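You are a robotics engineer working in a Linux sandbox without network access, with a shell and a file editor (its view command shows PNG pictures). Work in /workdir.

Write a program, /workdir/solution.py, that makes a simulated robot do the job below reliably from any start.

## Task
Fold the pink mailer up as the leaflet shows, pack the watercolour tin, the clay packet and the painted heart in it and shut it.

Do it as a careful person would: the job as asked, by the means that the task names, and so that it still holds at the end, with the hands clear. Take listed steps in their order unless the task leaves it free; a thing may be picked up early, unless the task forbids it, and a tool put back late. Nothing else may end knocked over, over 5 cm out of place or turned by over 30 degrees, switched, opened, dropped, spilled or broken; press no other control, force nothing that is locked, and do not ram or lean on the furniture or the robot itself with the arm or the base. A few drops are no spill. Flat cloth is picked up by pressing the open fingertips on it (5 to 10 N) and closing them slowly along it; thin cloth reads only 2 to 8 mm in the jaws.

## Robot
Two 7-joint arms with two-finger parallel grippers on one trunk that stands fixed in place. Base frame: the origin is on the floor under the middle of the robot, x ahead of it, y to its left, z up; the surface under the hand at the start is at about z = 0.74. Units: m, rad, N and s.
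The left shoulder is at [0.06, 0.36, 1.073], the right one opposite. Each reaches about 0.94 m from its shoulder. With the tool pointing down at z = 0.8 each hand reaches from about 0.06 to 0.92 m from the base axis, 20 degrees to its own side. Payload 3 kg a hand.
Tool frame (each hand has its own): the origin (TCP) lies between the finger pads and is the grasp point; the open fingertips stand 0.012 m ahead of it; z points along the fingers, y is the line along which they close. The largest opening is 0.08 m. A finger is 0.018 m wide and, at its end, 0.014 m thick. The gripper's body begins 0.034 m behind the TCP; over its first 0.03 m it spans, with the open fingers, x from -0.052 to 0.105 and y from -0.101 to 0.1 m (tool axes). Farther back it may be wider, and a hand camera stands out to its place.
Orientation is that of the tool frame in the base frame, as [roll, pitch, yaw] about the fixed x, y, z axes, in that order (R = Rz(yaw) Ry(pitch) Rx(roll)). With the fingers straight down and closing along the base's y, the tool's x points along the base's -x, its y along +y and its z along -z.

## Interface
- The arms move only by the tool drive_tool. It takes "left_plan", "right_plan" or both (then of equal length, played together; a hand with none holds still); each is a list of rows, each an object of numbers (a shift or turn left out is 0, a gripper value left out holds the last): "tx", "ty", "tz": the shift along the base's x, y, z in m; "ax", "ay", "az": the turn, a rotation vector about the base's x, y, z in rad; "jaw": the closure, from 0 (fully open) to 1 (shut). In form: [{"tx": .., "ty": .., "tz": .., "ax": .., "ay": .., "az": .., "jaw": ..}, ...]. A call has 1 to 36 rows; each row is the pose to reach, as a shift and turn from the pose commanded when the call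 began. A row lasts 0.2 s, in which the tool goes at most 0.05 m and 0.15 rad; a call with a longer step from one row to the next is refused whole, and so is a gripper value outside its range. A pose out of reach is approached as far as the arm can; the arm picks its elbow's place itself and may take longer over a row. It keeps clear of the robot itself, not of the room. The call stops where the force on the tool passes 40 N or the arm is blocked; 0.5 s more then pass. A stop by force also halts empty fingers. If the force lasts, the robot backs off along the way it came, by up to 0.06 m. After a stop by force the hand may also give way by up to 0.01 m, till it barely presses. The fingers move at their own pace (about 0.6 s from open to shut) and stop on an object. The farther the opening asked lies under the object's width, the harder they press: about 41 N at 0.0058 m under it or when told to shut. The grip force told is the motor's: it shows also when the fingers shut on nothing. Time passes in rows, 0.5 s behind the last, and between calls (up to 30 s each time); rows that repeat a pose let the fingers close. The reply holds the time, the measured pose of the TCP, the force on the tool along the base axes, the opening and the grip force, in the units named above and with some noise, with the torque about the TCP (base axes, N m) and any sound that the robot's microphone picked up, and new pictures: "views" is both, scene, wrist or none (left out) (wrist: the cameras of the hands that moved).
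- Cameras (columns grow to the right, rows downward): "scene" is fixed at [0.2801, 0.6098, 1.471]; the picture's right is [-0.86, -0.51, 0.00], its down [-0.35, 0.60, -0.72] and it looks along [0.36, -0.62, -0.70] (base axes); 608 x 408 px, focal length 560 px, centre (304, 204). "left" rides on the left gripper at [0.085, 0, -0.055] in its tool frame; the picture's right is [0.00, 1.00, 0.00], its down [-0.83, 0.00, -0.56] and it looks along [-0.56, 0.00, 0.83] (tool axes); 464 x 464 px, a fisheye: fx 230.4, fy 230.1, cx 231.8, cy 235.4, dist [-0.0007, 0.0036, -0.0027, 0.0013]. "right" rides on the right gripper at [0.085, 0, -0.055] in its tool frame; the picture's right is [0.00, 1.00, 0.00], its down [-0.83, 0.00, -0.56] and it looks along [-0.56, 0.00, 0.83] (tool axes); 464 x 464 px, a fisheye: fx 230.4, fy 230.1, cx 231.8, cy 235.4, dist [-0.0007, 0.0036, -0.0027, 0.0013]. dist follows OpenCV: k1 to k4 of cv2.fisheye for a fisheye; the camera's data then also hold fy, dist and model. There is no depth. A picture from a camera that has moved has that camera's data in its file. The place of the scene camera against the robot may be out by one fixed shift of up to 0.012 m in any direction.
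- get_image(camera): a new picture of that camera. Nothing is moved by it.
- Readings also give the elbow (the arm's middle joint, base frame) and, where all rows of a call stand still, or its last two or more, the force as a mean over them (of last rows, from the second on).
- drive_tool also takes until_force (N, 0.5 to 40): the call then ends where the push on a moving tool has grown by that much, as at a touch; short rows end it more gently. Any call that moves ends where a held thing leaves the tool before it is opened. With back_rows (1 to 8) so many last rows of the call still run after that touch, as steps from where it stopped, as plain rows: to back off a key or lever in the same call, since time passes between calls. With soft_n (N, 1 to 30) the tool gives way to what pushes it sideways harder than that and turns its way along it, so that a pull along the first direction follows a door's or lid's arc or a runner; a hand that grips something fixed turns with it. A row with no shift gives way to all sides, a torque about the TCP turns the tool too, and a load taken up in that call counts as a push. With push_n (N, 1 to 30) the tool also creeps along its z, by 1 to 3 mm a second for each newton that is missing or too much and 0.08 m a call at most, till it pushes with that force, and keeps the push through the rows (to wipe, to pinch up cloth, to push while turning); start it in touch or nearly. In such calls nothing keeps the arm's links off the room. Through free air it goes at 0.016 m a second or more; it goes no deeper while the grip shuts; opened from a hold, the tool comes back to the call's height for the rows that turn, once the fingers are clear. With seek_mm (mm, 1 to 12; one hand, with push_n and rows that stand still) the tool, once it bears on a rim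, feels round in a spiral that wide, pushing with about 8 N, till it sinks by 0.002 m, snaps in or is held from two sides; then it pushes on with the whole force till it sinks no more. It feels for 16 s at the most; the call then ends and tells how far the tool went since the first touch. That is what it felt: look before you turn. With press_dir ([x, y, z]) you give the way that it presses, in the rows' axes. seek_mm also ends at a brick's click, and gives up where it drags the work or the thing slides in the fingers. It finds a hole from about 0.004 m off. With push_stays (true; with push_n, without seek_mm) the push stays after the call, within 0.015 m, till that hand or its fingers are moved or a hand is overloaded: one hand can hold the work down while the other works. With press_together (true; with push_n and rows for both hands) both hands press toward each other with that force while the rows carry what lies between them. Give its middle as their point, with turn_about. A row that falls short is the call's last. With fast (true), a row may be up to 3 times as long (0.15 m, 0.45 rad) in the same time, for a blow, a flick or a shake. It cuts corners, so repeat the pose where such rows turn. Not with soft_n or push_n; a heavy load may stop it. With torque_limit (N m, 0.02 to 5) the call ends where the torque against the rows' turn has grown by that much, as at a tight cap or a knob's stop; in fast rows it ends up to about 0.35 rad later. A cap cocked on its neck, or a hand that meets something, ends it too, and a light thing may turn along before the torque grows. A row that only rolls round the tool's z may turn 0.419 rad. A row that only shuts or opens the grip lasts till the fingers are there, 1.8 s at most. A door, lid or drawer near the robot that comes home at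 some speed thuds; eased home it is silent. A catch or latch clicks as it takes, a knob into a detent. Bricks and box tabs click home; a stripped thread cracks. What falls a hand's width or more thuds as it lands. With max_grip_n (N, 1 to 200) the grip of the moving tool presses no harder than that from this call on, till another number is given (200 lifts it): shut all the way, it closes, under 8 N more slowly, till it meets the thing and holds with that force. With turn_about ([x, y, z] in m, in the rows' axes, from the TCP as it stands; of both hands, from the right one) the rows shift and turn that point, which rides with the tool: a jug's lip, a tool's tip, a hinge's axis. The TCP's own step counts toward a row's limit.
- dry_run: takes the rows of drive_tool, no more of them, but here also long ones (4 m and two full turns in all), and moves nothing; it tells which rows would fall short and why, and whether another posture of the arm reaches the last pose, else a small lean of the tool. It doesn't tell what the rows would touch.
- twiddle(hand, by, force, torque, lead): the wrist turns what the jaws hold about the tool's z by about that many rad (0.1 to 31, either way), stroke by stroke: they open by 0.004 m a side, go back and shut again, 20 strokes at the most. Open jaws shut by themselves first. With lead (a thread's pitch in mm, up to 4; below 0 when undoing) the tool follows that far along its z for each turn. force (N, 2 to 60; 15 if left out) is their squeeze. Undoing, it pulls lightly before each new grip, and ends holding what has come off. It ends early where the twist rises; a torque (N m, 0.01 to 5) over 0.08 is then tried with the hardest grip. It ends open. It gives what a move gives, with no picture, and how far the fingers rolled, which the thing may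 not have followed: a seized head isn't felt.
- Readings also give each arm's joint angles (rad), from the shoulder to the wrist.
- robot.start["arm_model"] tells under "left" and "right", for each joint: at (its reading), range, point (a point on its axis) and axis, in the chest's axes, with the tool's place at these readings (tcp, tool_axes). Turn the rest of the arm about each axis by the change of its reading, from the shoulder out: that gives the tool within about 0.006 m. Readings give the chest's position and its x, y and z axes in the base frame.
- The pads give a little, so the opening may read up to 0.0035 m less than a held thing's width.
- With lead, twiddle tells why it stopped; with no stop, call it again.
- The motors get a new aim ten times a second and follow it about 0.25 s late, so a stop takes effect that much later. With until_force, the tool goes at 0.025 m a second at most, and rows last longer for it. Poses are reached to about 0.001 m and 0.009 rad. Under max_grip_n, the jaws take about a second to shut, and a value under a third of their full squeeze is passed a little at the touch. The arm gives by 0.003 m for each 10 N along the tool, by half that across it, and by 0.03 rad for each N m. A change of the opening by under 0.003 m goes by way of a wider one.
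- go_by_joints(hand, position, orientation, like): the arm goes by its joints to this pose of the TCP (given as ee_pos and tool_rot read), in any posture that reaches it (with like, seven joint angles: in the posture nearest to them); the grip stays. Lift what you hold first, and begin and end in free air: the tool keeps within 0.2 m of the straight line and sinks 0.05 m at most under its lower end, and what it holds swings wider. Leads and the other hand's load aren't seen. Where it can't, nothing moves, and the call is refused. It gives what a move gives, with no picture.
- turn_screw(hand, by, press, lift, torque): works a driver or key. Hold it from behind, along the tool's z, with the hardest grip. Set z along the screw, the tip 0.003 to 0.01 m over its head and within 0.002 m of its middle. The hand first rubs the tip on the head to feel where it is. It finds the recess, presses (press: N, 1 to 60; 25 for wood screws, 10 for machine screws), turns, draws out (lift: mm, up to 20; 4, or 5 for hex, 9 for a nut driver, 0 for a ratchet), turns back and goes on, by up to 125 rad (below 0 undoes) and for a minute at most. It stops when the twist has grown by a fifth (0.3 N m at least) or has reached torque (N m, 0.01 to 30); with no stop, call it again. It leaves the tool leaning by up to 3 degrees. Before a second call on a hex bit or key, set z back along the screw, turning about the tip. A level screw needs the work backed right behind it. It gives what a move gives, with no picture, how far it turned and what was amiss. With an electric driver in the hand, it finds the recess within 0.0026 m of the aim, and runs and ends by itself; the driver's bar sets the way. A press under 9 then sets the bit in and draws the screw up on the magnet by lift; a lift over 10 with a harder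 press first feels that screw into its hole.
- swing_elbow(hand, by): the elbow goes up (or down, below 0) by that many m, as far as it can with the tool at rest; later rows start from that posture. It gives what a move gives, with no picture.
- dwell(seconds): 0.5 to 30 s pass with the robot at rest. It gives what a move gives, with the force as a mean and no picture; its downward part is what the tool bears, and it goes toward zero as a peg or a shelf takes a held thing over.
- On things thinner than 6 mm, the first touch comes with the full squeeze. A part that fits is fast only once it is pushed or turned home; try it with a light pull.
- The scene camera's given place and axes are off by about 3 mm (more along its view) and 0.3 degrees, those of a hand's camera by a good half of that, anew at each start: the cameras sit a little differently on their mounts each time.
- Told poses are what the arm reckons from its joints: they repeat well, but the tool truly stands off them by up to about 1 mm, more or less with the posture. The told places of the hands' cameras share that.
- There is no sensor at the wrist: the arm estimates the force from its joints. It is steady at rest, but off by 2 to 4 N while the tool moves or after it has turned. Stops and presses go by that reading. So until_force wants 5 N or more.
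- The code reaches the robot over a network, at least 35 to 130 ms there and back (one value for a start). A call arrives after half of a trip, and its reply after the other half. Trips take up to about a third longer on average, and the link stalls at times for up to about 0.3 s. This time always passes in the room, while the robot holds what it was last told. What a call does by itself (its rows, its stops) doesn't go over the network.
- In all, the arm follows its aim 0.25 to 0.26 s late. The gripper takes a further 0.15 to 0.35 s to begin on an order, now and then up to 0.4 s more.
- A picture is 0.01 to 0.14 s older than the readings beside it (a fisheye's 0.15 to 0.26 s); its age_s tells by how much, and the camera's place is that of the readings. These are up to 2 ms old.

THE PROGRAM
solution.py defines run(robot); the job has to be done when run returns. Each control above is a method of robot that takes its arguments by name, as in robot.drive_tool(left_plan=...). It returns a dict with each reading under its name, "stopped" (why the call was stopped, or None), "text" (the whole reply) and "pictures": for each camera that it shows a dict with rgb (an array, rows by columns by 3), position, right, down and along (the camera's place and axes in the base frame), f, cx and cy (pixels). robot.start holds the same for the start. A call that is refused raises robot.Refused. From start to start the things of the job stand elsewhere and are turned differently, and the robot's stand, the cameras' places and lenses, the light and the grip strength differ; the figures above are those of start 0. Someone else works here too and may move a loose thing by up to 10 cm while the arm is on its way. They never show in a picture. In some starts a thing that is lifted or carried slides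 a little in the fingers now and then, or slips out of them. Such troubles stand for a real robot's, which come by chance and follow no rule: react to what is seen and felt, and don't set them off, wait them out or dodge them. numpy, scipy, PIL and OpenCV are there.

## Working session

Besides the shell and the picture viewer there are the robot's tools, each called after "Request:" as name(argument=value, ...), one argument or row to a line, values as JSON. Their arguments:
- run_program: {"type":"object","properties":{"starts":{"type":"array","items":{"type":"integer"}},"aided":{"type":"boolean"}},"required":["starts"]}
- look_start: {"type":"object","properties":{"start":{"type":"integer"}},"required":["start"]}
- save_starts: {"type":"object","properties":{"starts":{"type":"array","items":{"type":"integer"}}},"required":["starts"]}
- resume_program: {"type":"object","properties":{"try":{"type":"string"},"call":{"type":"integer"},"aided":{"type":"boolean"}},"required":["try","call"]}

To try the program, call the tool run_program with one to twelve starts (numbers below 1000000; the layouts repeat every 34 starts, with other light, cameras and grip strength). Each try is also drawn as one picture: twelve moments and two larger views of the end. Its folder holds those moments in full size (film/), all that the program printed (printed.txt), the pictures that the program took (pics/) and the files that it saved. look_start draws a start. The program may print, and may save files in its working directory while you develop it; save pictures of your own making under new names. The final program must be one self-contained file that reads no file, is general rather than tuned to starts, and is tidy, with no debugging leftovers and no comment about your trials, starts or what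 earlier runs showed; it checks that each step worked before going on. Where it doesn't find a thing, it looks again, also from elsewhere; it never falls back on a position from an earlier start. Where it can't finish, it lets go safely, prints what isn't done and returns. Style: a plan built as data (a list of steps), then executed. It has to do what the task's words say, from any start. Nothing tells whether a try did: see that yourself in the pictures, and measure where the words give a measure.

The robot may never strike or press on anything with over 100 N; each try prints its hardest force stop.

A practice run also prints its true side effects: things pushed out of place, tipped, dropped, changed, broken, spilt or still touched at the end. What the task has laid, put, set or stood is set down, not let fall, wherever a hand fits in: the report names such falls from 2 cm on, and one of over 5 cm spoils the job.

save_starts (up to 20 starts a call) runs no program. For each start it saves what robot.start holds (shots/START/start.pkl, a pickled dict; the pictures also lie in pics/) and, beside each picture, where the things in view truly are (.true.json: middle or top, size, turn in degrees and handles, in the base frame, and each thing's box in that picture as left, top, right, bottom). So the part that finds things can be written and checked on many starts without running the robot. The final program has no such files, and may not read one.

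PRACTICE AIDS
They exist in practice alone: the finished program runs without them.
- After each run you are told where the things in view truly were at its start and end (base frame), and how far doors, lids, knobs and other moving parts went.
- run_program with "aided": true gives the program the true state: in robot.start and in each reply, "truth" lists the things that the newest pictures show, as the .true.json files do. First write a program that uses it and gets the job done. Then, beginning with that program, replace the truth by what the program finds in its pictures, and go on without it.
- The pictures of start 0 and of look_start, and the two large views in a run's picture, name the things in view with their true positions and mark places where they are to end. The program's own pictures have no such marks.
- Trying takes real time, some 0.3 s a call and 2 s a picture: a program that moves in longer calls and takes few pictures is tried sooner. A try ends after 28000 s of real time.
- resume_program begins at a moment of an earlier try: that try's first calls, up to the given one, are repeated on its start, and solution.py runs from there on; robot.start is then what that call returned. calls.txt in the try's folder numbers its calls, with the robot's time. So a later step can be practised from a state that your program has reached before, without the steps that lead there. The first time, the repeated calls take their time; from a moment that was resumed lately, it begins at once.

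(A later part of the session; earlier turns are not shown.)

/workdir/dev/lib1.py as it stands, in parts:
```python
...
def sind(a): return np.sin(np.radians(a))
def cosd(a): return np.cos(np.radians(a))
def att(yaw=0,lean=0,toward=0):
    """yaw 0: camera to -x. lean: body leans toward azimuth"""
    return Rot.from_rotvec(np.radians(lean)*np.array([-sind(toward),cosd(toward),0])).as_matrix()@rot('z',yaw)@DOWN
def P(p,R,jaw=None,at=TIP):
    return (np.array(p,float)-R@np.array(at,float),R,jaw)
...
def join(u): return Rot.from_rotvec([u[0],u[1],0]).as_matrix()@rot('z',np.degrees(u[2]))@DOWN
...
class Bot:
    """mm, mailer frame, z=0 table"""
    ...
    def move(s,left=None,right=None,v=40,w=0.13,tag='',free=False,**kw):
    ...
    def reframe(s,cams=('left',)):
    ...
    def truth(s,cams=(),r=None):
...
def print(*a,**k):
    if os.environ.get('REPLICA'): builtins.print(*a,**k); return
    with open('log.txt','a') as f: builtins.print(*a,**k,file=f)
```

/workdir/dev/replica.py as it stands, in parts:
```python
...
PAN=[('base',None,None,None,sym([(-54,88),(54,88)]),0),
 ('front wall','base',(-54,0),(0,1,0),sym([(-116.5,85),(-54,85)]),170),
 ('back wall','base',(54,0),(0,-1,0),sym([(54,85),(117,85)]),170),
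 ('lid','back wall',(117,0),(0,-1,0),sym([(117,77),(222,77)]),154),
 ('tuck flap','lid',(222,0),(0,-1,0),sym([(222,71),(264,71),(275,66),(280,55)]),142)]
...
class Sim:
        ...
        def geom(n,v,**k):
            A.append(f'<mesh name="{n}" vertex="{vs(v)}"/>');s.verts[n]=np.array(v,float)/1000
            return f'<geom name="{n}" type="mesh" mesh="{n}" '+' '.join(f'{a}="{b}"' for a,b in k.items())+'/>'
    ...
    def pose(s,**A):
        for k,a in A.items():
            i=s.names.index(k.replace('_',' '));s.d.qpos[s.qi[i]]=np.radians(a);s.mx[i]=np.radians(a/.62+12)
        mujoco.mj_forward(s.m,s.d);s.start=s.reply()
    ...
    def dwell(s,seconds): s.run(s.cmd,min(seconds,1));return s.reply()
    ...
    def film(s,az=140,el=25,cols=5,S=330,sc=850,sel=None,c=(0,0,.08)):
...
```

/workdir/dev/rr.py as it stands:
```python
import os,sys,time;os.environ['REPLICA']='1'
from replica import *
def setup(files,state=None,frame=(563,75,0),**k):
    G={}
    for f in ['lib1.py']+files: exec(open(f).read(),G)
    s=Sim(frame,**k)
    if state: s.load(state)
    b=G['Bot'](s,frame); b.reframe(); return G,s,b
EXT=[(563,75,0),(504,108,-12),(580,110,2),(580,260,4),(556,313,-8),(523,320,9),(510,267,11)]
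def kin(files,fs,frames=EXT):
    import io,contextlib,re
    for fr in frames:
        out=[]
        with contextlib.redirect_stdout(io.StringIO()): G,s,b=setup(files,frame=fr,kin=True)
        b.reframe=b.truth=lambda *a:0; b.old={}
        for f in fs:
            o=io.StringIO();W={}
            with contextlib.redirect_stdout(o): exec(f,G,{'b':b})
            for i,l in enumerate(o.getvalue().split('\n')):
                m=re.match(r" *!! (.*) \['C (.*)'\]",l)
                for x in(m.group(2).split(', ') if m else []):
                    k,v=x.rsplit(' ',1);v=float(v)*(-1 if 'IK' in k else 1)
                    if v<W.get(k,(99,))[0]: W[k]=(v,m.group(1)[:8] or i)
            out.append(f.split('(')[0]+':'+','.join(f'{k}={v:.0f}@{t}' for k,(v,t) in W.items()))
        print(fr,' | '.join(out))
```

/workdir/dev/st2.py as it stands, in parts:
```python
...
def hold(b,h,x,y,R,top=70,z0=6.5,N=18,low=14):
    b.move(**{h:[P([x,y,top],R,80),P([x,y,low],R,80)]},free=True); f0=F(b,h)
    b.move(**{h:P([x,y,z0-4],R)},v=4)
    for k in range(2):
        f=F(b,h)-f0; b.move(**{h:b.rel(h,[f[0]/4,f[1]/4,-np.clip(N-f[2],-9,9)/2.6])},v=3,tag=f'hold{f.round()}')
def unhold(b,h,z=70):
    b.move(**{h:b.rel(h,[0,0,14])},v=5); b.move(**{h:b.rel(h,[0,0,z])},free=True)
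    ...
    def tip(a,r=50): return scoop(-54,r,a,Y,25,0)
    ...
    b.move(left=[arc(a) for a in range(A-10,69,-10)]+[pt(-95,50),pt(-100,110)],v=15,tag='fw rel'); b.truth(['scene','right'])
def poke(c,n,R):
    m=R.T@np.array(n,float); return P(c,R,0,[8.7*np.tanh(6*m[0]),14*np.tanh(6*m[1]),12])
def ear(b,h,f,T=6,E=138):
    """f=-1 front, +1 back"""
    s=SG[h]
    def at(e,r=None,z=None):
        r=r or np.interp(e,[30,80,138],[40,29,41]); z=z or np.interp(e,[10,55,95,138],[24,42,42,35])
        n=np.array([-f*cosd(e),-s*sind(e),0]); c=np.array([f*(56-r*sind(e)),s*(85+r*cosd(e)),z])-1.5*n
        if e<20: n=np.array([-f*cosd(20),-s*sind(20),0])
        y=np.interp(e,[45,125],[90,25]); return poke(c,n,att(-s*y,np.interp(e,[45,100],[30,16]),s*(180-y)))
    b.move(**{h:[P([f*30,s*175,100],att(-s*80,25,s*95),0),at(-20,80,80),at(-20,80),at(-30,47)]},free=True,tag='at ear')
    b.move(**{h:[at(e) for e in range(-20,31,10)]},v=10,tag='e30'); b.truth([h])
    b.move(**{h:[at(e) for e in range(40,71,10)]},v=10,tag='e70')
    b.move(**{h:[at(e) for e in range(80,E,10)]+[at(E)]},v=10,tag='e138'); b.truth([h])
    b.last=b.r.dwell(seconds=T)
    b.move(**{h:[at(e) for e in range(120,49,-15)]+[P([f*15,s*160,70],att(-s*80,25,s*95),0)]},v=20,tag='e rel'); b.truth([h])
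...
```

```bash
cd /workdir/dev
python - <<'EOF'
s=open('st2.py').read()
i=s.index('def ear(b'); 
s=s[:i]+'''def ear(b,h,f,T=6,E=132):
    """f=-1 front, +1 back"""
    s=SG[h]
    def at(e,r=None,z=None):
        n=np.array([-f*cosd(e),-s*sind(e),0])
        if f>0:
            r=r or np.interp(e,[30,95,132],[42,33,40]); z=z or np.interp(e,[10,55,95,132],[16,28,34,32])
            y=np.interp(e,[45,125],[90,25]); R=att(-s*y,np.interp(e,[45,100],[30,16]),s*(180-y))
        else:
            r=r or np.interp(e,[40,105,132],[41,33,30]); z=z or np.interp(e,[30,100],[16,24])
            y=np.interp(e,[30,90],[0,30]); R=att(-s*y,18,s*(90-y))
        c=np.array([f*(54.5+z*.1-r*sind(e)),s*(85+r*cosd(e)),z])-1.5*n
        if e<20: n=np.array([-f*cosd(20),-s*sind(20),0])
        return poke(c,n,R)
    up=P([30,s*175,100],att(-s*80,25,s*95),0) if f>0 else P([-70,s*150,100],att(0,18,s*90),0)
    b.move(**{h:[up,at(-20,80,80),at(-20,80),at(-30,47)] if f>0 else [up,at(-45,58,80),at(-45,58)]},free=True,tag='at ear')
    b.move(**{h:[at(e) for e in range(-20,31,10)]},v=10,tag='e30'); b.truth([h])
    b.move(**{h:[at(e) for e in range(40,71,10)]},v=10,tag='e70')
    b.move(**{h:[at(e) for e in range(80,101,10)]},v=10,tag='e100')
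    b.move(**{h:[at(e) for e in range(110,E,10)]+[at(E)]},v=10,tag='e138'); b.truth([h])
    b.last=b.r.dwell(seconds=T)
    b.move(**{h:[at(e) for e in range(120,49,-15)]+[at(40,65),at(40,65,90)]},v=20,tag='e rel'); b.truth([h])
def ears(b):
    ear(b,'left',-1); ear(b,'left',1)
    hold(b,'left',0,178,att(-90,15,90)); unhold(b,'right',100); b.reframe(['right'])
    ear(b,'right',-1); ear(b,'right',1); unhold(b,'left',100)
'''
open('st2.py','w').write(s)
EOF
cat > t.py <<'EOF'
from rr import *
G,s,b=setup(['st2.py'],frame=(496,75,0),mu=.7)
s.pose(front_wall=82,back_wall=78)
exec("hold(b,'right',0,-178,att(90,15,-90),N=24); ears(b)",G,{'b':b})
s.film(az=170,el=35,cols=6,sel=slice(2,14))
kin(['st2.py'],["hold(b,'right',0,-178,att(90,15,-90),N=24)","ears(b)"],[(496,75,0),(496,200,0),(496,320,0),(568,107,0),(568,275,0)])
EOF
python t.py
```

```text
     frame [496.  75.] 0.0
   !!  ['C R.f+>right inner wall 5, R.f->right inner wall 6']
   !! hold[-0.  0.  7.] ['C R.f+>right inner wall 10, R.f->right inner wall 11']
hold[-0.  0.  7.] t=5.5 | r e[-0. -0.  6.] F[ 0  0 15] g79.9
     T  BW=75 FW=82
   !! hold[-0.  0. 15.] ['C R.f+>right inner wall 16, R.f->right inner wall 18']
hold[-0.  0. 15.] t=6.4 | r e[-0.  -0.   9.4] F[ 0  0 23] g79.9
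   !! at ear ['C R.f+>right inner wall 16, R.f->right inner wall 18']
at ear t=9.1 | l e[0. 0. 0.] F[0 0 0] g-0.5
   !! e30 ['C R.f+>right inner wall 16, R.f->right inner wall 18, L.f->left front ear 1']
e30 t=11.2 | l e[-0.4  0.2 -0.1] F[-1  0  0] g-0.5
     T  FW=93 LFE=26
   !! e70 ['C L.f->left front ear 2, R.f+>right inner wall 16, R.f->right inner wall 18']
e70 t=12.5 | l e[-0.2  0.5 -0. ] F[0 1 0] g-0.5
     T [0 0 4 0 2] FW=91 RO=1 LFE=67
   !! e100 ['C L.f->left front ear 2, R.f+>right inner wall 16, R.f->right inner wall 18']
e100 t=13.6 | l e[-0.   0.6 -0.1] F[0 1 0] g-0.5
     T [0 0 2 0 1] FW=80 LFE=98
   !! e138 ['C L.f->left front ear 3, R.f+>right inner wall 16, R.f->right inner wall 18']
e138 t=14.9 | l e[0.2 0.6 0.1] F[1 1 0] g-0.5
     T  FW=78 RO=-0 LFE=129
   !! e rel ['C L.f->left front ear 2, R.f+>right inner wall 16, R.f->right inner wall 18']
e rel t=19.0 | l e[-0. -0.  0.] F[0 0 0] g-0.5
     T  FW=82 LFE=73
   !! at ear ['C R.f+>right inner wall 16, R.f->right inner wall 18, L.bbox>left lid wing 1']
at ear t=22.7 | l e[0. 0. 0.] F[0 0 0] g-0.5
   !! e30 ['C L.bbox>left lid wing 1, R.f+>right inner wall 16, R.f->right inner wall 18, L.f->left back ear 2']
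e30 t=24.4 | l e[0.3 0.4 0.1] F[1 1 0] g-0.5
     T [-1  0  2  0  1] BW=88 LBE=28
     T [-1  0  2  0  1] 
   !! e70 ['C L.bbox>left lid wing 7, L.f->left back ear 2, R.f+>right inner wall 17, R.f->right inner wall 18, L.f+>left outer wall 1, L.f->left outer wall 4, L.body>left front ear 3']
e70 t=26.1 | l e[0.1 1.1 0.2] F[0 3 0] g-0.5
     T [-1  0 11  0  5] BW=81 RO=1 RT=2 RI=1 LFE=80 LBE=64
   !! e100 ['C L.body>left front ear 12, L.f->left back ear 2, R.f+>right inner wall 17, R.f->right inner wall 19, L.f+>left outer wall 1']
e100 t=27.8 | l e[-0.2  0.4 -0. ] F[-1  1  0] g-0.5
     T [-2  0  4  1  2] BW=67 RT=-0 LFE=75 LBE=98
   !! e138 ['C L.f->left back ear 2, R.f+>right inner wall 17, R.f->right inner wall 18']
e138 t=29.5 | l e[-0.2  0.3 -0. ] F[0 1 0] g-0.5
     T [-2  0  1  1  1] LBE=130
     T [-2  0  1  1  1] 
   !! e rel ['C R.f+>right inner wall 16, R.f->right inner wall 19, L.f->left back ear 1']
e rel t=34.0 | l e[ 0.  -0.1  0. ] F[0 0 0] g-0.5
     T [-2  0  0  1  0] BW=76 RO=-0 LBE=73
     T [-2  0  0  1  0] 
   !!  ['C R.f+>right inner wall 16, R.f->right inner wall 18']
   !!  ['C R.f+>right inner wall 17, R.f->right inner wall 19, L.f->left inner wall 7, L.pad+>left inner wall 2']
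   !! hold[ 0. -0.  6.] ['C L.f->left inner wall 12, R.f+>right inner wall 17, R.f->right inner wall 18, L.pad+>left inner wall 7']
hold[ 0. -0.  6.] t=37.5 | l e[-0.1 -0.   5.6] F[ 0  0 14] g79.9
     T [-2  0  0  1  0] 
   !! hold[-0. -0. 14.] ['C L.pad+>left inner wall 9, L.f->left inner wall 15, R.f+>right inner wall 17, R.f->right inner wall 18']
hold[-0. -0. 14.] t=38.2 | l e[-0.1  0.   7.1] F[ 0  0 18] g79.9
     T [-2  0  0  1  0] 
   !!  ['C L.pad+>left inner wall 10, L.f->left inner wall 15, R.f+>right inner wall 7, R.f->right inner wall 14']
   !!  ['C L.pad+>left inner wall 10, L.f->left inner wall 15']
     T [-2  0  0  1  0] RI=-0
     frame [493.7  75.3] 0.7
   !! at ear ['C L.pad+>left inner wall 10, L.f->left inner wall 15']
at ear t=44.3 | r e[0. 0. 0.] F[0 0 0] g-0.5
   !! e30 ['C L.pad+>left inner wall 10, L.f->left inner wall 15, R.f+>right front ear 2']
e30 t=46.4 | r e[-0.4 -0.1 -0.1] F[-1  0  0] g-0.5
     T  FW=91 RFE=27
   !! e70 ['C R.f+>right front ear 2, L.pad+>left inner wall 9, L.f->left inner wall 15']
e70 t=47.7 | r e[-0.2 -0.4 -0. ] F[-1 -1  0] g-0.5
     T [0 0 4 0 2] LO=2 RFE=67
   !! e100 ['C R.f+>right front ear 2, L.pad+>left inner wall 10, L.f->left inner wall 15']
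e100 t=48.8 | r e[ 0.  -0.6 -0.1] F[ 0 -1  0] g-0.5
     T [0 0 2 0 1] FW=79 RFE=98
   !! e138 ['C R.f+>right front ear 3, L.pad+>left inner wall 10, L.f->left inner wall 15']
e138 t=50.1 | r e[ 0.3 -0.6  0.1] F[ 1 -1  0] g-0.5
     T  FW=78 LO=-0 RFE=129
   !! e rel ['C R.f+>right front ear 2, L.pad+>left inner wall 10, L.f->left inner wall 15']
e rel t=54.2 | r e[-0. -0.  0.] F[0 0 0] g-0.5
     T  FW=82 RFE=73
   !! at ear ['C L.pad+>left inner wall 10, L.f->left inner wall 15, R.bbox>right lid wing 1']
at ear t=57.9 | r e[0. 0. 0.] F[0 0 0] g-0.5
   !! e30 ['C L.pad+>left inner wall 10, L.f->left inner wall 15, R.bbox>right lid wing 2, R.f+>right back ear 2']
e30 t=59.6 | r e[ 0.3 -0.3  0.1] F[ 1 -1  0] g-0.5
     T [-3 -1  2 -1  1] BW=88 LO=1 RBE=25
     T [-3 -1  2 -1  1] 
   !! e70 ['C R.bbox>right lid wing 6, R.f+>right back ear 2, L.pad+>left inner wall 10, L.f->left inner wall 15, R.f+>right outer wall 3, R.f->right outer wall 1']
e70 t=61.3 | r e[-0.2 -2.7  1.2] F[ 0 -8  3] g-0.5
     T [-4  0 12 -1  8] BW=85 LO=8 RO=-12 RBE=57 RW=4
   !! e100 ['C R.bbox>right lid wing 5, R.f+>right back ear 3, L.pad+>left inner wall 10, L.f->left inner wall 15, R.f+>right outer wall 3, R.body>right front ear 13, R.f->right outer wall 2']
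e100 t=63.0 | r e[ 0.  -1.9  0.6] F[ 0 -5  1] g-0.5
     T [-5  0 10 -1  6] BW=70 FW=55 LO=6 RO=-1 RFE=136 RBE=96 RW=-0
   !! e138 ['C R.body>right front ear 6, R.f+>right back ear 3, L.pad+>left inner wall 9, L.f->left inner wall 15']
e138 t=64.7 | r e[-0.3 -0.8  0.1] F[-1 -2  0] g-0.5
     T [-5 -1  2 -1  1] BW=68 FW=82 LO=1 RFE=79 RBE=133
     T [-5 -1  2 -1  1] 
   !! e rel ['C R.f+>right back ear 1, L.pad+>left inner wall 10, L.f->left inner wall 15']
e rel t=69.2 | r e[0.  0.1 0. ] F[0 0 0] g-0.5
     T [-5 -1  0 -1  0] BW=76 LO=-0 RBE=76
     T [-5 -1  0 -1  0] 
   !!  ['C L.pad+>left inner wall 5, L.f->left inner wall 11']
(496, 75, 0) hold: | ears:
(496, 200, 0) hold: | ears:
(496, 320, 0) hold:ARM=-8@0 | ears:
(568, 107, 0) hold: | ears:
(568, 275, 0) hold:ARM=-13@0 | ears:
```

```bash
cd /workdir/dev; sed -i 's/\[30,95,132\],\[42,33,40\]); z=z or np.interp(e,\[10,55,95,132\],\[16,28,34,32\])/[30,85,132],[42,31,40]); z=z or np.interp(e,[10,55,95,132],[24,40,42,35])/' st2.py
cat > t.py <<'EOF'
from rr import *
for mu in(.45,.9):
  G,s,b=setup(['st2.py'],frame=(496,75,0),mu=mu)
  s.pose(front_wall=82,back_wall=80)
  exec("hold(b,'right',0,-178,att(90,15,-90),N=24); ear(b,'left',-1); ear(b,'left',1)",G,{'b':b})
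s.film(az=100,el=25,cols=6,sel=slice(2,14))
EOF
python t.py | sed 's/[LR].f.>right inner wall [0-9]*,* *//g' | grep -v "^e\|^hold\|^at\|'C '"
```

```text
     frame [496.  75.] 0.0
     T  BW=78 FW=82
   !! e30 ['C L.f->left front ear 1']
     T [ 2  0  0 -1  0] FW=93 LFE=22
     T [ 2  0  0 -1  0] 
   !! e70 ['C L.f->left front ear 2, ']
     T [ 2 -1  3 -1  2] LO=-2 RO=1 LFE=63
   !! e100 ['C L.f->left front ear 2, ']
     T [ 2 -1  2 -1  1] FW=79 LO=-1 LFE=98
   !! e138 ['C L.f->left front ear 4, ']
     T [ 1  0  0 -1  0] FW=76 RO=-0 LFE=131
     T [ 1  0  0 -1  0] 
   !! e rel ['C L.f->left front ear 2, ']
     T  FW=82 LFE=74
   !! at ear ['C L.bbox>left lid wing 2']
     T  BW=79
   !! e30 ['C L.bbox>left lid wing 1, L.f->left back ear 1']
     T [-3  0  5  0  2] BW=99 LO=-2 LBE=17
     T [-3  0  5  0  2] 
   !! e70 ['C L.bbox>left lid wing 1, L.f->left back ear 5, L.body>left lid wing 9, L.l7>left lid wing 3, L.body>left front ear 1']
     T [-12   0  16   3   6] BW=102 LO=-7 RT=4 RI=1 LFE=76 LBE=30 LW=-4
   !! e100 ['C L.body>left lid wing 9, L.f->left back ear 4, L.body>left front ear 3, L.l7>left lid wing 17, L.body>left back ear 8']
     T [-22  -2  19   6   8] BW=112 FW=77 LO=-9 RO=1 RT=6 LFE=115 LBE=22 RBE=-1 LID=3 LW=-54
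   !! e138 ['C L.body>left front ear 3, L.body>left lid wing 23, L.l7>left lid wing 17, L.body>left back ear 22, L.f->left back ear 9, R.pad->right inner wall 16, L.bbox>left lid wing 22, R.bbox>right lid wing 8, L.body>lid 1']
   !! off e138 left 17.022774342292355 0.09845655391440859
     T [-20 -24  17   6   7] BW=106 FW=82 LO=-13 LFE=74 LBE=41 LID=-2 LW=-40 RW=2
     T [-20 -24  17   6   7] 
   !! e rel ['C L.body>left lid wing 28, L.bbox>left lid wing 33, L.l7>left lid wing 15, R.bbox>right lid wing 15, L.body>left back ear 17, L.f->left back ear 2, R.pad->right inner wall 22, L.body>left front ear 3']
   !! off e rel left 17.02535171335989 0.09850181647287959
     T [-25 -24   0   8   0] BW=78 LO=0 RO=-0 RT=-1 LBE=18 RBE=-0 LID=-0 LW=-0 RW=-0
     T [-25 -24   0   8   0] 
     frame [496.  75.] 0.0
     T  BW=78 FW=82
   !! e30 ['C L.f->left front ear 1']
     T  FW=93 LFE=26
   !! e70 ['C L.f->left front ear 1, ']
     T [0 0 2 0 1] FW=89 RO=1 LFE=69
   !! e100 ['C L.f->left front ear 1, ']
     T [0 0 1 0 1] FW=80 LFE=98
   !! e138 ['C L.f->left front ear 2, ']
     T  FW=79 RO=-0 LFE=130
   !! e rel ['C L.f->left front ear 2, ']
     T  FW=82 LFE=73
   !! at ear ['C L.bbox>left lid wing 0']
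   !! e30 ['C L.bbox>left lid wing 2, L.f->left back ear 2']
     T [-1  0  5  0  2] BW=99 LO=-2 LBE=19
     T [-1  0  5  0  2] 
   !! e70 ['C L.bbox>left lid wing 7, L.f->left back ear 4, L.f+>left outer wall 2, L.f->left outer wall 3']
     T [-3 -1 20  1  8] BW=85 LO=-9 RO=1 RT=4 RI=2 LBE=56 LW=3
   !! e100 ['C L.bbox>left lid wing 5, L.f+>left outer wall 4, L.f->left outer wall 3, L.body>left front ear 20, L.f->left back ear 3']
     T [-5  0 16  1  7] BW=70 FW=60 LO=-1 LFE=138 LBE=93 RBE=2 LW=-0
   !! e138 ['C L.body>left front ear 9, L.f->left back ear 4, ']
     T [-5  0  7  1  3] BW=72 FW=82 RT=1 RI=1 LFE=80 LBE=135 RBE=-0
     T [-5  0  7  1  3] 
   !! e rel ['C L.f->left back ear 1, L.body>left lid wing 1']
     T [-5  1  0  1  0] BW=78 RO=-0 RT=-1 LBE=76
     T [-5  1  0  1  0] 
```

View /workdir/pics/z.png

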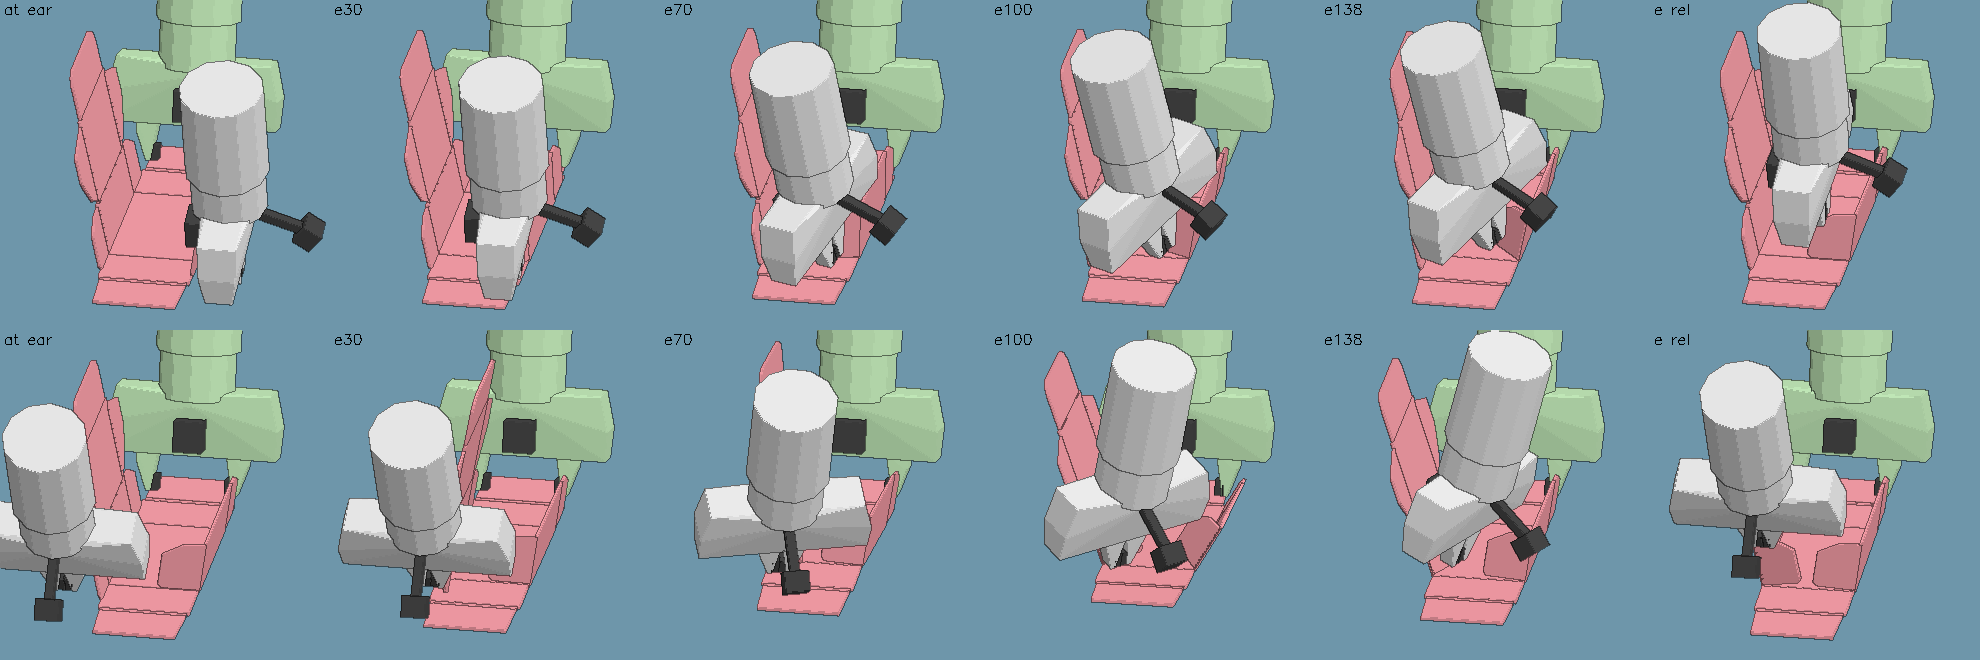

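```bash
cd /workdir/dev; cat > clr.py <<'EOF'
from rr import *
from scipy.optimize import minimize
G,S,b=setup(['st2.py'],frame=(0,0,0),kin=True); globals().update({k:G[k] for k in('P','att','sind','cosd','rot')})
m,d=S.m,S.d
HG=[m.geom('L.'+n).id for n in('body','bbox','cam','rod','l7','l6')]; FG=[m.geom('L.'+n).id for n in('f+','f-')]
PG={p[0]:m.geom(p[0]).id for p in PAN}; PG['table']=m.geom('table').id
IDX={G['SHORT'][n]:i for n,i in zip(S.names,S.qi)}
def put(pose=None,right=None,**A):
    d.qpos[S.qi]=0
    for k,a in A.items(): d.qpos[IDX[k]]=np.radians(a)
    for h,q in(('left',pose),('right',right)):
        p,R,j=q or(np.array([0,0,2000.]),np.eye(3),0)
        d.joint(h).qpos[:]=np.r_[p/1000+[0,0,.74],Rot.from_matrix(R).as_quat(scalar_first=True)]
        d.joint(h+'1').qpos[0]=d.joint(h+'-1').qpos[0]=j/2000
    mujoco.mj_kinematics(m,d)
def dists(skip=(),names=False):
    pr=[(g,p) for g in HG+FG for n,p in PG.items() if g in HG or n not in skip]
    D=np.array([mujoco.mj_geomDistance(m,d,g,p,.03,None) for g,p in pr])*1000
    if names: return ' '.join(f'{m.geom(pr[i][0]).name[2:]}>{m.geom(pr[i][1]).name}={D[i]:.0f}' for i in np.argsort(D)[:4] if D[i]<20)
    return D
EOF
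cat > t.py <<'EOF'
from clr import *
def pose(e,u):
    y,lx,ly,z,g=u; r=np.interp(e,[30,95,132],[42,37,38])
    n=np.array([-cosd(e),-sind(e),0]); c=np.array([54.5+z*.1-r*sind(e),85+r*cosd(e),z])-1.5*n
    return P(c,att(y,np.hypot(lx,ly),np.degrees(np.arctan2(ly,lx))),g,[-8.7,-g/2,12])
for FE in(0,76):
  u0=np.array([-90,0,30,18,70.]);print('front ear',FE)
  for e in(-25,0,20,40,60,80,100,116,132):
    def cost(u):
        c=0
        for BW in(76,92 if e<100 else 86):
            put(pose(e,u),BW=BW,FW=84,LFE=FE,LBE=max(e,0)); c+=np.exp(-np.clip(dists(['left back ear']),-15,99)/5).sum()
        rel=e-(u[0]+90)
        return 5*np.log(c)+.15*u[3]+.0005*((u-u0)**2).sum()+max(0,rel-72)**2*.1+max(0,np.hypot(u[1],u[2])-35)**2*.1
    u0=minimize(cost,u0,method='Powell',bounds=[(-110,20),(-35,35),(-10,40),(12,42),(16,80)],options=dict(maxiter=8,xtol=.1)).x
    put(pose(e,u0),BW=90,FW=84,LFE=FE,LBE=max(e,0)); print(e,u0.round(),dists(['left back ear'],1))
EOF
time python t.py
```

```text
     frame [0. 0.] 0.0
front ear 0
-25 [-92.   1.  25.  25.  70.] body>left lid wing=15 f+>table=17 f->left outer wall=17 f->table=18
0 [-61. -16.  33.  25.  58.] cam>table=10 f->left outer wall=12 f+>table=12 f->table=15
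20 [-64.  -7.  32.  30.  47.] bbox>left lid wing=6 f+>table=13 f->left outer wall=19
40 [-59.  -0.  24.  22.  54.] body>left back ear=0 f+>table=2 bbox>left lid wing=3 l7>left lid wing=14
60 [-52. -11.  31.  34.  64.] bbox>left lid wing=-2 f+>table=11 body>left front ear=12
80 [-40. -18.  31.  26.  38.] body>front wall=-0 f+>left outer wall=3 body>left front ear=4 f+>table=6
100 [-11. -12.  23.  35.  29.] bbox>left lid wing=-3 f+>left outer wall=12 f+>table=15 l7>left lid wing=16
116 [-11. -21.   4.  30.  48.] bbox>left lid wing=0 bbox>lid=7 cam>left front ear=17
132 [  8. -18.  -3.  28.  57.] f->lid=0 bbox>lid=3 bbox>left lid wing=3 cam>front wall=16
front ear 76
-25 [-92.   1.  25.  25.  70.] body>left lid wing=15 f+>table=17 f->left outer wall=17 f->table=18
0 [-60. -18.  24.  27.  78.] f->left outer wall=14 f->table=17 bbox>left lid wing=17 body>left front ear=20
20 [-44. -17.  23.  31.  62.] bbox>left lid wing=10 body>left front ear=15 f+>table=16
40 [-17. -13.  16.  29.  56.] bbox>left lid wing=8 f+>left inner wall=8 f+>table=11 f->left front ear=16
60 [ 0. -1. 11. 28. 62.] l7>left lid wing=0 bbox>left lid wing=7 f+>left inner wall=10 body>left lid wing=11
80 [ -1. -16.   9.  35.  56.] bbox>left lid wing=5 f->left front ear=8 f+>left inner wall=16 f+>left wall top=17
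100 [-10. -21.   5.  34.  51.] body>left back ear=0 bbox>left lid wing=4 body>left front ear=12 bbox>lid=14
116 [ -8. -21.   9.  23.  38.] body>left front ear=2 bbox>left lid wing=5 f+>left outer wall=9 bbox>lid=10
132 [-11. -22.  11.  23.  32.] bbox>left lid wing=-0 body>left front ear=4 bbox>lid=4 f+>left outer wall=8
real	0m9.614s
user	0m5.151s
sys	0m0.152s
```

```bash
cd /workdir/dev; cat > t.py <<'EOF'
from clr import *
np.set_printoptions(precision=2)
print(ARM['left']['range'].T)
split,join=G['split'],G['join']
for h,s in(('left',1),('right',-1)):
  for fr in[(496,75),(496,200),(496,320),(568,107),(568,275)]:
    for az in(90,115):
      q=ARM[h]['at'].copy(); p0,R0=fk(h,q)[:2]
      p,R,_=P([40,s*110,36],att(s*az,70,s*az)); p=p/1000+[fr[0]/1000,fr[1]/1000,.74]
      for t in np.linspace(0,1,30): q,e=ik(h,p0+(p-p0)*t,join(split(h,R0)+(split(h,R)-split(h,R0))*t),q)
      print(h,fr,az,q,round(e*1000,1),(fk(h,q)[2][[3,5]]*1000).round().astype(int).tolist())
EOF
python t.py
```

```text
     frame [0. 0.] 0.0
[[-2.86 -1.73 -2.86  0.1  -2.86 -0.58 -3.65]
 [ 2.86  1.73  2.86  3.04  2.86  3.12  2.08]]
left (496, 75) 90 [-0.14  0.66  0.14  2.19  1.41  1.17  0.32] 0.0 [[318, 385, 1272], [508, 362, 929]]
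left (496, 75) 115 [-0.16  0.58  0.21  2.39  1.95  1.04  0.13] 0.0 [[300, 382, 1293], [451, 339, 933]]
left (496, 200) 90 [-0.25  0.68 -0.02  2.13  1.21  1.34  0.32] 0.0 [[315, 428, 1266], [508, 487, 929]]
left (496, 200) 115 [-0.26  0.58  0.    2.36  1.67  1.19  0.21] 0.0 [[294, 423, 1292], [445, 462, 932]]
left (496, 320) 90 [-0.37  0.77 -0.14  1.96  1.05  1.51  0.33] 0.0 [[315, 472, 1244], [507, 607, 929]]
left (496, 320) 115 [-0.38  0.65 -0.15  2.23  1.44  1.34  0.28] 0.0 [[293, 465, 1276], [439, 580, 930]]
left (568, 107) 90 [-0.2   0.78  0.14  1.95  1.29  1.21  0.46] 0.0 [[336, 404, 1241], [569, 396, 925]]
left (568, 107) 115 [-0.25  0.68  0.24  2.18  1.8   0.99  0.27] 0.0 [[317, 406, 1269], [512, 367, 931]]
left (568, 275) 90 [-0.35  0.84 -0.04  1.8   1.1   1.46  0.46] 0.0 [[332, 462, 1222], [569, 564, 925]]
left (568, 275) 115 [-0.37  0.7   0.    2.09  1.51  1.22  0.37] 0.0 [[309, 457, 1261], [504, 533, 928]]
right (496, 75) 90 [0.1  0.71 0.23 2.11 1.67 1.01 0.34] 0.0 [[324, -315, 1261], [507, -212, 929]]
right (496, 75) 115 [0.19 0.63 0.22 2.27 2.31 0.95 0.11] 0.0 [[303, -295, 1281], [453, -190, 933]]
right (496, 200) 90 [0.22 0.83 0.37 1.91 1.79 0.82 0.37] 0.0 [[332, -269, 1230], [504, -88, 928]]
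right (496, 200) 115 [0.32 0.76 0.34 2.03 2.51 0.78 0.04] 0.0 [[311, -249, 1249], [459, -68, 934]]
right (496, 320) 90 [0.35 1.01 0.48 1.61 1.79 0.62 0.45] 0.0 [[335, -219, 1180], [498, 31, 925]]
right (496, 320) 115 [ 0.48  0.93  0.39  1.68  2.65  0.59 -0.03] 0.0 [[312, -195, 1200], [464, 50, 934]]
right (568, 107) 90 [0.08 0.85 0.29 1.84 1.56 0.94 0.49] 0.0 [[347, -313, 1222], [566, -182, 924]]
right (568, 107) 115 [0.14 0.77 0.31 2.   2.22 0.8  0.19] 0.0 [[330, -298, 1246], [518, -156, 932]]
right (568, 275) 90 [0.27 1.06 0.45 1.51 1.57 0.69 0.61] 0.0 [[351, -243, 1164], [558, -16, 919]]
right (568, 275) 115 [0.33 0.99 0.44 1.59 2.4  0.53 0.11] 0.0 [[337, -228, 1184], [525, 10, 933]]
```

```bash
cd /workdir/dev
python - <<'EOF'
s=open('st2.py').read()
i=s.index('def poke('); 
s=s[:i]+'''def ear_side(b,h,T=8):
    s=SG[h]; R=att(s*90,50,s*90)
    def at(f,u,y,z=21):
        g=min(66,112-2*u); return P([f*(56-u-g/2),s*y,z],R,g,CAMF)
    b.move(**{h:[P([-60,s*190,130],att(0,20,s*90),66),at(-1,-14,175,90)]},free=True)
    for f in(-1,1):
        b.move(**{h:[at(f,-14,150),at(f,-14,127)]},free=True,v=20,tag='at ear')
        b.move(**{h:[at(f,*k) for k in((5,127),(21,122))]},v=8,tag='e30'); b.truth([h])
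        b.move(**{h:[at(f,*k) for k in((32,113),(38,100))]},v=8,tag='e70')
        b.move(**{h:[at(f,*k) for k in((38,88),(38,80))]},v=8,tag='e100')
        b.move(**{h:at(f,42,64)},v=8,tag='e130'); b.truth([h])
        if f>0: b.last=b.r.dwell(seconds=T)
        b.move(**{h:[at(f,42,110),at(f,20,150)]},v=20,tag='e rel'); b.truth([h])
    b.move(**{h:[at(1,20,190,90),P([0,s*200,110],att(0,20,s*90),80)]},free=True)
def ears(b):
    ear_side(b,'left')
    hold(b,'left',0,178,att(-90,15,90)); unhold(b,'right',100); b.reframe(['right'])
    ear_side(b,'right'); unhold(b,'left',100)
'''
open('st2.py','w').write(s)
EOF
cat > st3.py <<'EOF'
def both(f): return {h:f(s) for h,s in SG.items()}
XS=-10
def side(s,y,z,l=0,g=0,d=0,pad=False):
    """inner finger's outer face, d above its tip, (or its pad-side tip corner) at (y,z)"""
    return P([XS,s*y,z],att(0,l,90*s),g,[0,-s*(g/2+(0 if pad else 14)),12-d])
def side_edge(s,a,c,l=0,d=0,dz=0):
    r=131-c; return side(s,88.2+r*cosd(a)+1.5*sind(a),1.5+r*sind(a)-1.5*cosd(a)+dz,l,0,d)
def vgrip(s,p,r,l,yo=90.5):
    """inner wall p below horizontal, touched r from its hinge; outer finger's tip at yo"""
    y,z=81.3-r*cosd(p)-1.5*sind(p),64.5-r*sind(p)+1.5*cosd(p)
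    return side(s,y,z,l,(yo-y)/cosd(l),pad=True)
def raise_sides(b,c=2):
    b.move(**both(lambda s:[side_edge(s,0,-8,dz=70),side_edge(s,0,-8,dz=8)]),free=True); b.reframe(['left'])
    b.move(**both(lambda s:side_edge(s,0,-6,dz=-1)),v=3,tag='touch'); z={s:b.tip(h)[2]+.3 for h,s in SG.items()}
    for k in(-2,0,1,c): b.move(**both(lambda s:side_edge(s,0,k,dz=z[s])),v=2,tag=f'c{k}')
    for a0,a1 in((3,15),(18,30),(33,51)): b.move(**both(lambda s:[side_edge(s,a,c,a*.3,dz=z[s]) for a in range(a0,a1+1,3)]),v=8,tag=f's{a1}')
    for a0,a1 in((55,70),(75,90)): b.move(**both(lambda s:[side_edge(s,a,0,np.interp(a,[50,80],[15,40]),np.interp(a,[50,90],[2,18])) for a in range(a0,a1+1,5)]),v=8,tag=f's{a1}')
    b.truth(['scene'])
    def over(s,p):
        r=np.interp(p,[130,180],[50,42]); return side(s,88.2+r*cosd(p)+1.5*sind(p),64.5+r*sind(p)-1.5*cosd(p)+np.interp(p,[130,180],[0,0]),40,0)
    b.move(**both(lambda s:[side(s,57,104,40)]),v=8,tag='o130')
    b.move(**both(lambda s:[side(s,55,85,40,15,pad=True)]),v=8,tag='o150')
EOF
cat > t.py <<'EOF'
from rr import *
for mu in(.45,.9):
  G,s,b=setup(['st2.py'],frame=(496,75,0),mu=mu)
  s.pose(front_wall=83,back_wall=81)
  exec("hold(b,'right',0,-178,att(90,15,-90),N=24); ear_side(b,'left')",G,{'b':b})
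s.film(az=150,el=35,cols=6,sel=slice(2,14))
kin(['st2.py'],["hold(b,'right',0,-178,att(90,15,-90),N=24)","ears(b)"],[(496,75,0),(496,200,0),(496,320,0),(568,107,0),(568,275,0)])
EOF
python t.py | sed 's/[LR].f.>right inner wall [0-9]*,* *//g' | grep -v "^e\|^hold\|^at\|'C '" | uniq
```

```text
     frame [496.  75.] 0.0
     T  BW=79 FW=83
   !! e30 ['C L.pad+>left front ear 1']
     T  FW=91 LFE=27
   !! e70 ['C L.pad+>left front ear 2, ']
     T  FW=86 LFE=68
   !! e100 ['C L.pad+>left front ear 2, L.body>left back ear 20, L.f+>left front ear 2']
     T [ 2 -2  0 -1  0] BW=62 FW=81 LFE=89 LBE=21
   !! e130 ['C L.body>left back ear 36, L.f+>left front ear 2']
   !! off e130 left 14.785977471935416 0.06268676387547228
     T [ 2 -2  0 -1  0] BW=44 FW=79 LFE=115 LBE=49
     T [ 2 -2  0 -1  0] 
   !! e rel ['C LOW -3, L.f+>left front ear 2, L.body>left back ear 37, L.pad+>left front ear 1, L.f->left outer wall 24, L.f->left back ear 1']
     T [ 2 -2  0 -1  0] BW=79 FW=83 LFE=64 LBE=23
     T [ 2 -2  0 -1  0] 
   !! at ear ['C LOW -3, L.f->left outer wall 22, L.f->left wall top 22, L.pad->left wall top 23, L.pad->left outer wall 31']
     T [12 -7  0 -4  0] 
   !! e30 ['C LOW -2, L.pad->left outer wall 26, L.f->left outer wall 10']
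     T [-6 -8  0  1  0] 
   !! e70 ['C LOW 2, L.f->left outer wall 8, L.pad->left outer wall 11, L.pad->left back ear 3']
     T [-17 -10   0   5   0] BW=81 LBE=42
   !! e100 ['C LOW 2, L.pad->left back ear 5, L.f->left outer wall 8, L.pad->left outer wall 12, R.pad->right inner wall 17, L.f->left back ear 28']
     T [-18 -14   0   5   0] BW=75 LBE=84
   !! e130 ['C LOW 2, L.f->left back ear 42, L.f->left outer wall 9, L.pad->left outer wall 7, R.pad->right inner wall 14, L.f+>left outer wall 9']
     T [-21 -28   0   6   0] RT=-1 RI=1
     T [-21 -28   0   6   0] 
   !! e rel ['C LOW 2, L.f->left back ear 11, L.f+>left outer wall 16, L.f->left outer wall 4, L.pad->left outer wall 24, R.pad->right inner wall 12, L.pad+>left back ear 2, L.f+>left wall top 10, L.f+>left inner wall 7']
     T [-21 -24   0   6   0] BW=79 LBE=45
     T [-21 -24   0   6   0] 
   !!  ['C R.pad->right inner wall 11']
     frame [496.  75.] 0.0
     T  BW=79 FW=83
   !! e30 ['C L.pad+>left front ear 1']
     T  FW=91 LFE=28
   !! e70 ['C L.pad+>left front ear 2, ']
     T  FW=86 LFE=68
   !! e100 ['C L.pad+>left front ear 2, L.body>left back ear 23, L.f+>left front ear 3']
     T  BW=55 FW=80 LFE=91 LBE=28
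   !! e130 ['C L.f+>left front ear 4, L.body>left back ear 36, L.f->left back ear 1']
   !! off e130 left 15.097537493548849 0.06285479011081889
     T  BW=40 LFE=116 LBE=56
   !! e rel ['C LOW -4, L.f+>left front ear 2, L.body>left back ear 34, L.pad+>left front ear 0, L.f->left outer wall 29, L.f->left back ear 1']
   !! off e rel left 15.70908455675268 0.06350772449448266
     T  BW=79 FW=83 LFE=65 LBE=27
   !! at ear ['C LOW -2, L.f->left outer wall 32, L.f->left wall top 28, L.pad->left inner wall 17, L.f+>left inner wall 14, L.f->table 28, L.f+>left wall top 11, L.f+>left outer wall 11']
   !! e30 ['C LOW 3, L.f+>left outer wall 12, L.pad->left back ear 1']
     T  BW=81 LBE=34
   !! e70 ['C L.pad->left back ear 2, L.pad+>left front ear 0']
     T  BW=82 LFE=72 LBE=72
   !! e100 ['C L.pad+>left front ear 1, L.pad->left back ear 2, L.f+>left front ear 2, L.f->left back ear 2']
     T  FW=81 LFE=108 LBE=107
   !! e130 ['C L.f+>left front ear 8, L.f->left back ear 2']
     T  BW=80 LFE=131 LBE=130
   !! e rel ['C L.f+>left front ear 2, L.f->left back ear 2, L.pad->left back ear 0, L.pad+>left front ear 0']
     T  FW=83 LFE=74 LBE=73
(496, 75, 0) hold: | ears:
(496, 200, 0) hold: | ears:
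(496, 320, 0) hold:ARM=-8@0 | ears:
(568, 107, 0) hold: | ears:
(568, 275, 0) hold:ARM=-13@0 | ears:
```

```bash
cd /workdir/dev; python - <<'EOF'
s=open('st2.py').read()
i=s.index('def ear_side('); j=s.index('def ears(')
s=s[:i]+'''def ear_side(b,h,T=8):
    s=SG[h]; R=att(s*90,50,s*90)
    def one(f,u,y,z=23): g=62-u; return P([f*(56-u-g/2),s*y,z],R,g,CAMF)
    def two(u,y,z=23): return P([0,s*y,z],R,112-2*u,CAMF)
    b.move(**{h:[P([-20,s*200,130],att(0,20,s*90),76),one(1,-14,180,80)]},free=True)
    for f in(1,-1):
        b.move(**{h:[one(f,-14,150),one(f,-14,127)]},free=True,v=20,tag='at ear')
        b.move(**{h:[one(f,*k) for k in((5,127),(21,122))]},v=8,tag='e30')
        b.move(**{h:[one(f,*k) for k in((32,113),(39,101))]},v=8,tag='e70')
        b.move(**{h:[one(f,32,118),one(f,16,135),one(f,16,150)]},v=20,tag='e rel'); b.truth([h])
    b.move(**{h:[two(16,150),two(16,122)]},free=True,v=20,tag='at two')
    b.move(**{h:[two(21,121),two(32,113),two(39,100),two(38,80)]},v=8,tag='e100')
    b.move(**{h:two(42,64)},v=8,tag='e130'); b.truth([h])
    b.last=b.r.dwell(seconds=T)
    b.move(**{h:[two(42,110),two(42,150)]},v=20,tag='e rel'); b.truth([h])
    b.move(**{h:[two(42,190,90),P([0,s*200,110],att(0,20,s*90),80)]},free=True)
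'''+s[j:]
open('st2.py','w').write(s)
EOF
python t.py | sed 's/[LR].f.>right inner wall [0-9]*,* *//g' | grep -v "^e\|^hold\|^at\|'C '" | uniq
cat lib1.py st2.py st3.py - > ../solution.py <<'EOF'
def run(robot):
    b=Bot(robot); b.reframe(['scene']); ears(b); raise_sides(b); b.truth(['scene','left','right'])
EOF
cat > t.py <<'EOF'
from rr import *
G,s,b=setup(['st2.py','st3.py'],frame=(496,75,0),mu=.7)
s.pose(front_wall=83,back_wall=81,left_front_ear=75,right_front_ear=75,left_back_ear=75,right_back_ear=75)
exec("raise_sides(b)",G,{'b':b})
s.film(az=180,el=5,cols=4,sel=slice(4,14),S=450,c=(0,0,.14))
EOF
python t.py | cut -c1-230
```

```text
     frame [496.  75.] 0.0
     T  BW=79 FW=83
   !! e30 ['C L.pad->left back ear 1']
     T  BW=88 LBE=28
   !! e70 ['C L.pad->left back ear 2, ']
     T [-2  0  0  0  0] BW=85 LBE=67
   !! e rel ['C L.pad->left back ear 1']
     T [-2  0  0  1  0] BW=79 LBE=35
     T [-2  0  0  1  0] 
   !! e30 ['C L.pad+>left front ear 1']
     T [-2  0  0  0  0] FW=92 LFE=31
   !! e70 ['C L.pad+>left front ear 2, L.f->left back ear 0']
     T  FW=88 LFE=69
   !! e rel ['C L.pad+>left front ear 1, L.f->left back ear 0, ']
     T  FW=83 LFE=36
   !! e100 ['C L.pad+>left front ear 2, L.pad->left back ear 1, L.f+>left front ear 2, L.f->left back ear 2']
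     T [-2  0  0  0  0] FW=80 LFE=102 LBE=104
   !! e130 ['C L.f+>left front ear 2, L.f->left back ear 2']
     T [-2  0  0  0  0] BW=76 FW=79 LFE=125 LBE=129
     T [-2  0  0  0  0] 
   !! e rel ['C L.f+>left front ear 2, L.f->left back ear 1, L.pad+>left front ear 0, L.pad->left back ear 0']
     T [-2  0  0  0  0] BW=79 FW=83 LFE=71 LBE=73
     T [-2  0  0  0  0] 
     frame [496.  75.] 0.0
     T  BW=79 FW=83
   !! e30 ['C L.pad->left back ear 1']
     T  BW=88 LBE=28
   !! e70 ['C L.pad->left back ear 1']
     T  BW=86 LBE=68
   !! e rel ['C L.pad->left back ear 1, ']
     T  BW=79 LBE=35
   !! e30 ['C L.pad+>left front ear 1']
     T  FW=92 LFE=29
   !! e70 ['C L.pad+>left front ear 2, ']
     T  FW=88 LFE=68
   !! e rel ['C L.pad+>left front ear 1, ']
     T  FW=83 LFE=35
   !! e100 ['C L.pad->left back ear 1, L.pad+>left front ear 2, L.f+>left front ear 2, L.f->left back ear 3']
     T  FW=82 LFE=102 LBE=103
   !! e130 ['C L.f+>left front ear 2, L.f->left back ear 2, ']
     T  FW=80 LFE=127 LBE=128
   !! e rel ['C L.f+>left front ear 2, L.f->left back ear 2, L.pad->left back ear 0, L.pad+>left front ear 0']
     T  FW=83 LFE=72 LBE=72
(496, 75, 0) hold: | ears:
(496, 200, 0) hold: | ears:
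(496, 320, 0) hold:ARM=-8@0 | ears:
(568, 107, 0) hold: | ears:
(568, 275, 0) hold:ARM=-13@0 | ears:
     frame [496.  75.] 0.0
     T  BW=79 FW=83 LFE=75 RFE=75 LBE=75 RBE=75
     frame [496.  75.] -0.0
   !! touch ['C L.f+>table 2, L.f->table 2, R.f+>table 2, R.f->table 2']
touch t=3.8 | l e[-0.   0.3  1.2] F[0 1 3] g-0.5 | r e[ 0.  -0.3  1.2] F[ 0 -1  3] g-0.5
   !! c-2 ['C L.f+>table 3, L.f->table 5, R.f+>table 4']
c-2 t=4.9 | l e[ 0. -0.  0.] F[0 0 0] g-0.5 | r e[-0. -0.  0.] F[0 0 0] g-0.5
   !! c0 ['C L.f->left inner wall 2, R.f+>right inner wall 2']
c0 t=5.6 | l e[0.  0.4 0. ] F[0 1 0] g-0.5 | r e[ 0.  -0.4  0. ] F[ 0 -1  0] g-0.5
   !! c1 ['C L.f->left inner wall 4, R.f+>right inner wall 4']
c1 t=6.3 | l e[0.  1.4 0. ] F[0 3 0] g-0.5 | r e[-0.  -1.4  0. ] F[ 0 -3  0] g-0.5
   !! c2 ['C L.f->left inner wall 6, R.f+>right inner wall 6']
c2 t=7.0 | l e[0.  2.4 0. ] F[0 6 0] g-0.5 | r e[-0.  -2.4  0. ] F[ 0 -6  0] g-0.5
   !! s15 ['C L.f->left inner wall 5, R.f+>right inner wall 5']
s15 t=8.5 | l e[-0.   0.8  0. ] F[0 2 0] g-0.5 | r e[-0.  -0.8  0. ] F[ 0 -2  0] g-0.5
     T  LO=9 RO=9 LT=7 RT=7 LI=6 RI=6
   !! s30 ['C L.f->left inner wall 2, R.f+>right inner wall 2']
s30 t=10.0 | l e[-0.  0. -0.] F[0 0 0] g-0.5 | r e[-0. -0. -0.] F[0 0 0] g-0.5
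     T [-1  0  0  0  0] LO=4 RO=4 LT=-0 RT=-0 LI=-0 RI=-0
s51 t=11.9 | l e[-0.  0. -0.] F[0 0 0] g-0.5 | r e[-0. -0. -0.] F[0 0 0] g-0.5
     T [-1  0  0  0  0] 
s70 t=13.8 | l e[-0.  0. -0.] F[0 0 0] g-0.5 | r e[-0. -0. -0.] F[0 0 0] g-0.5
     T [-1  0  0  0  0] 
s90 t=15.9 | l e[-0.  0. -0.] F[0 0 0] g-0.5 | r e[-0. -0. -0.] F[0 0 0] g-0.5
     T [-1  0  0  0  0] 
     T [-1  0  0  0  0] 
o130 t=17.2 | l e[-0.  0. -0.] F[0 0 0] g-0.5 | r e[-0. -0. -0.] F[0 0 0] g-0.5
     T [-1  0  0  0  0] 
o150 t=18.3 | l e[-0.  0. -0.] F[0 0 0] g15.0 | r e[-0. -0. -0.] F[0 0 0] g15.0
     T [-1  0  0  0  0] 
```

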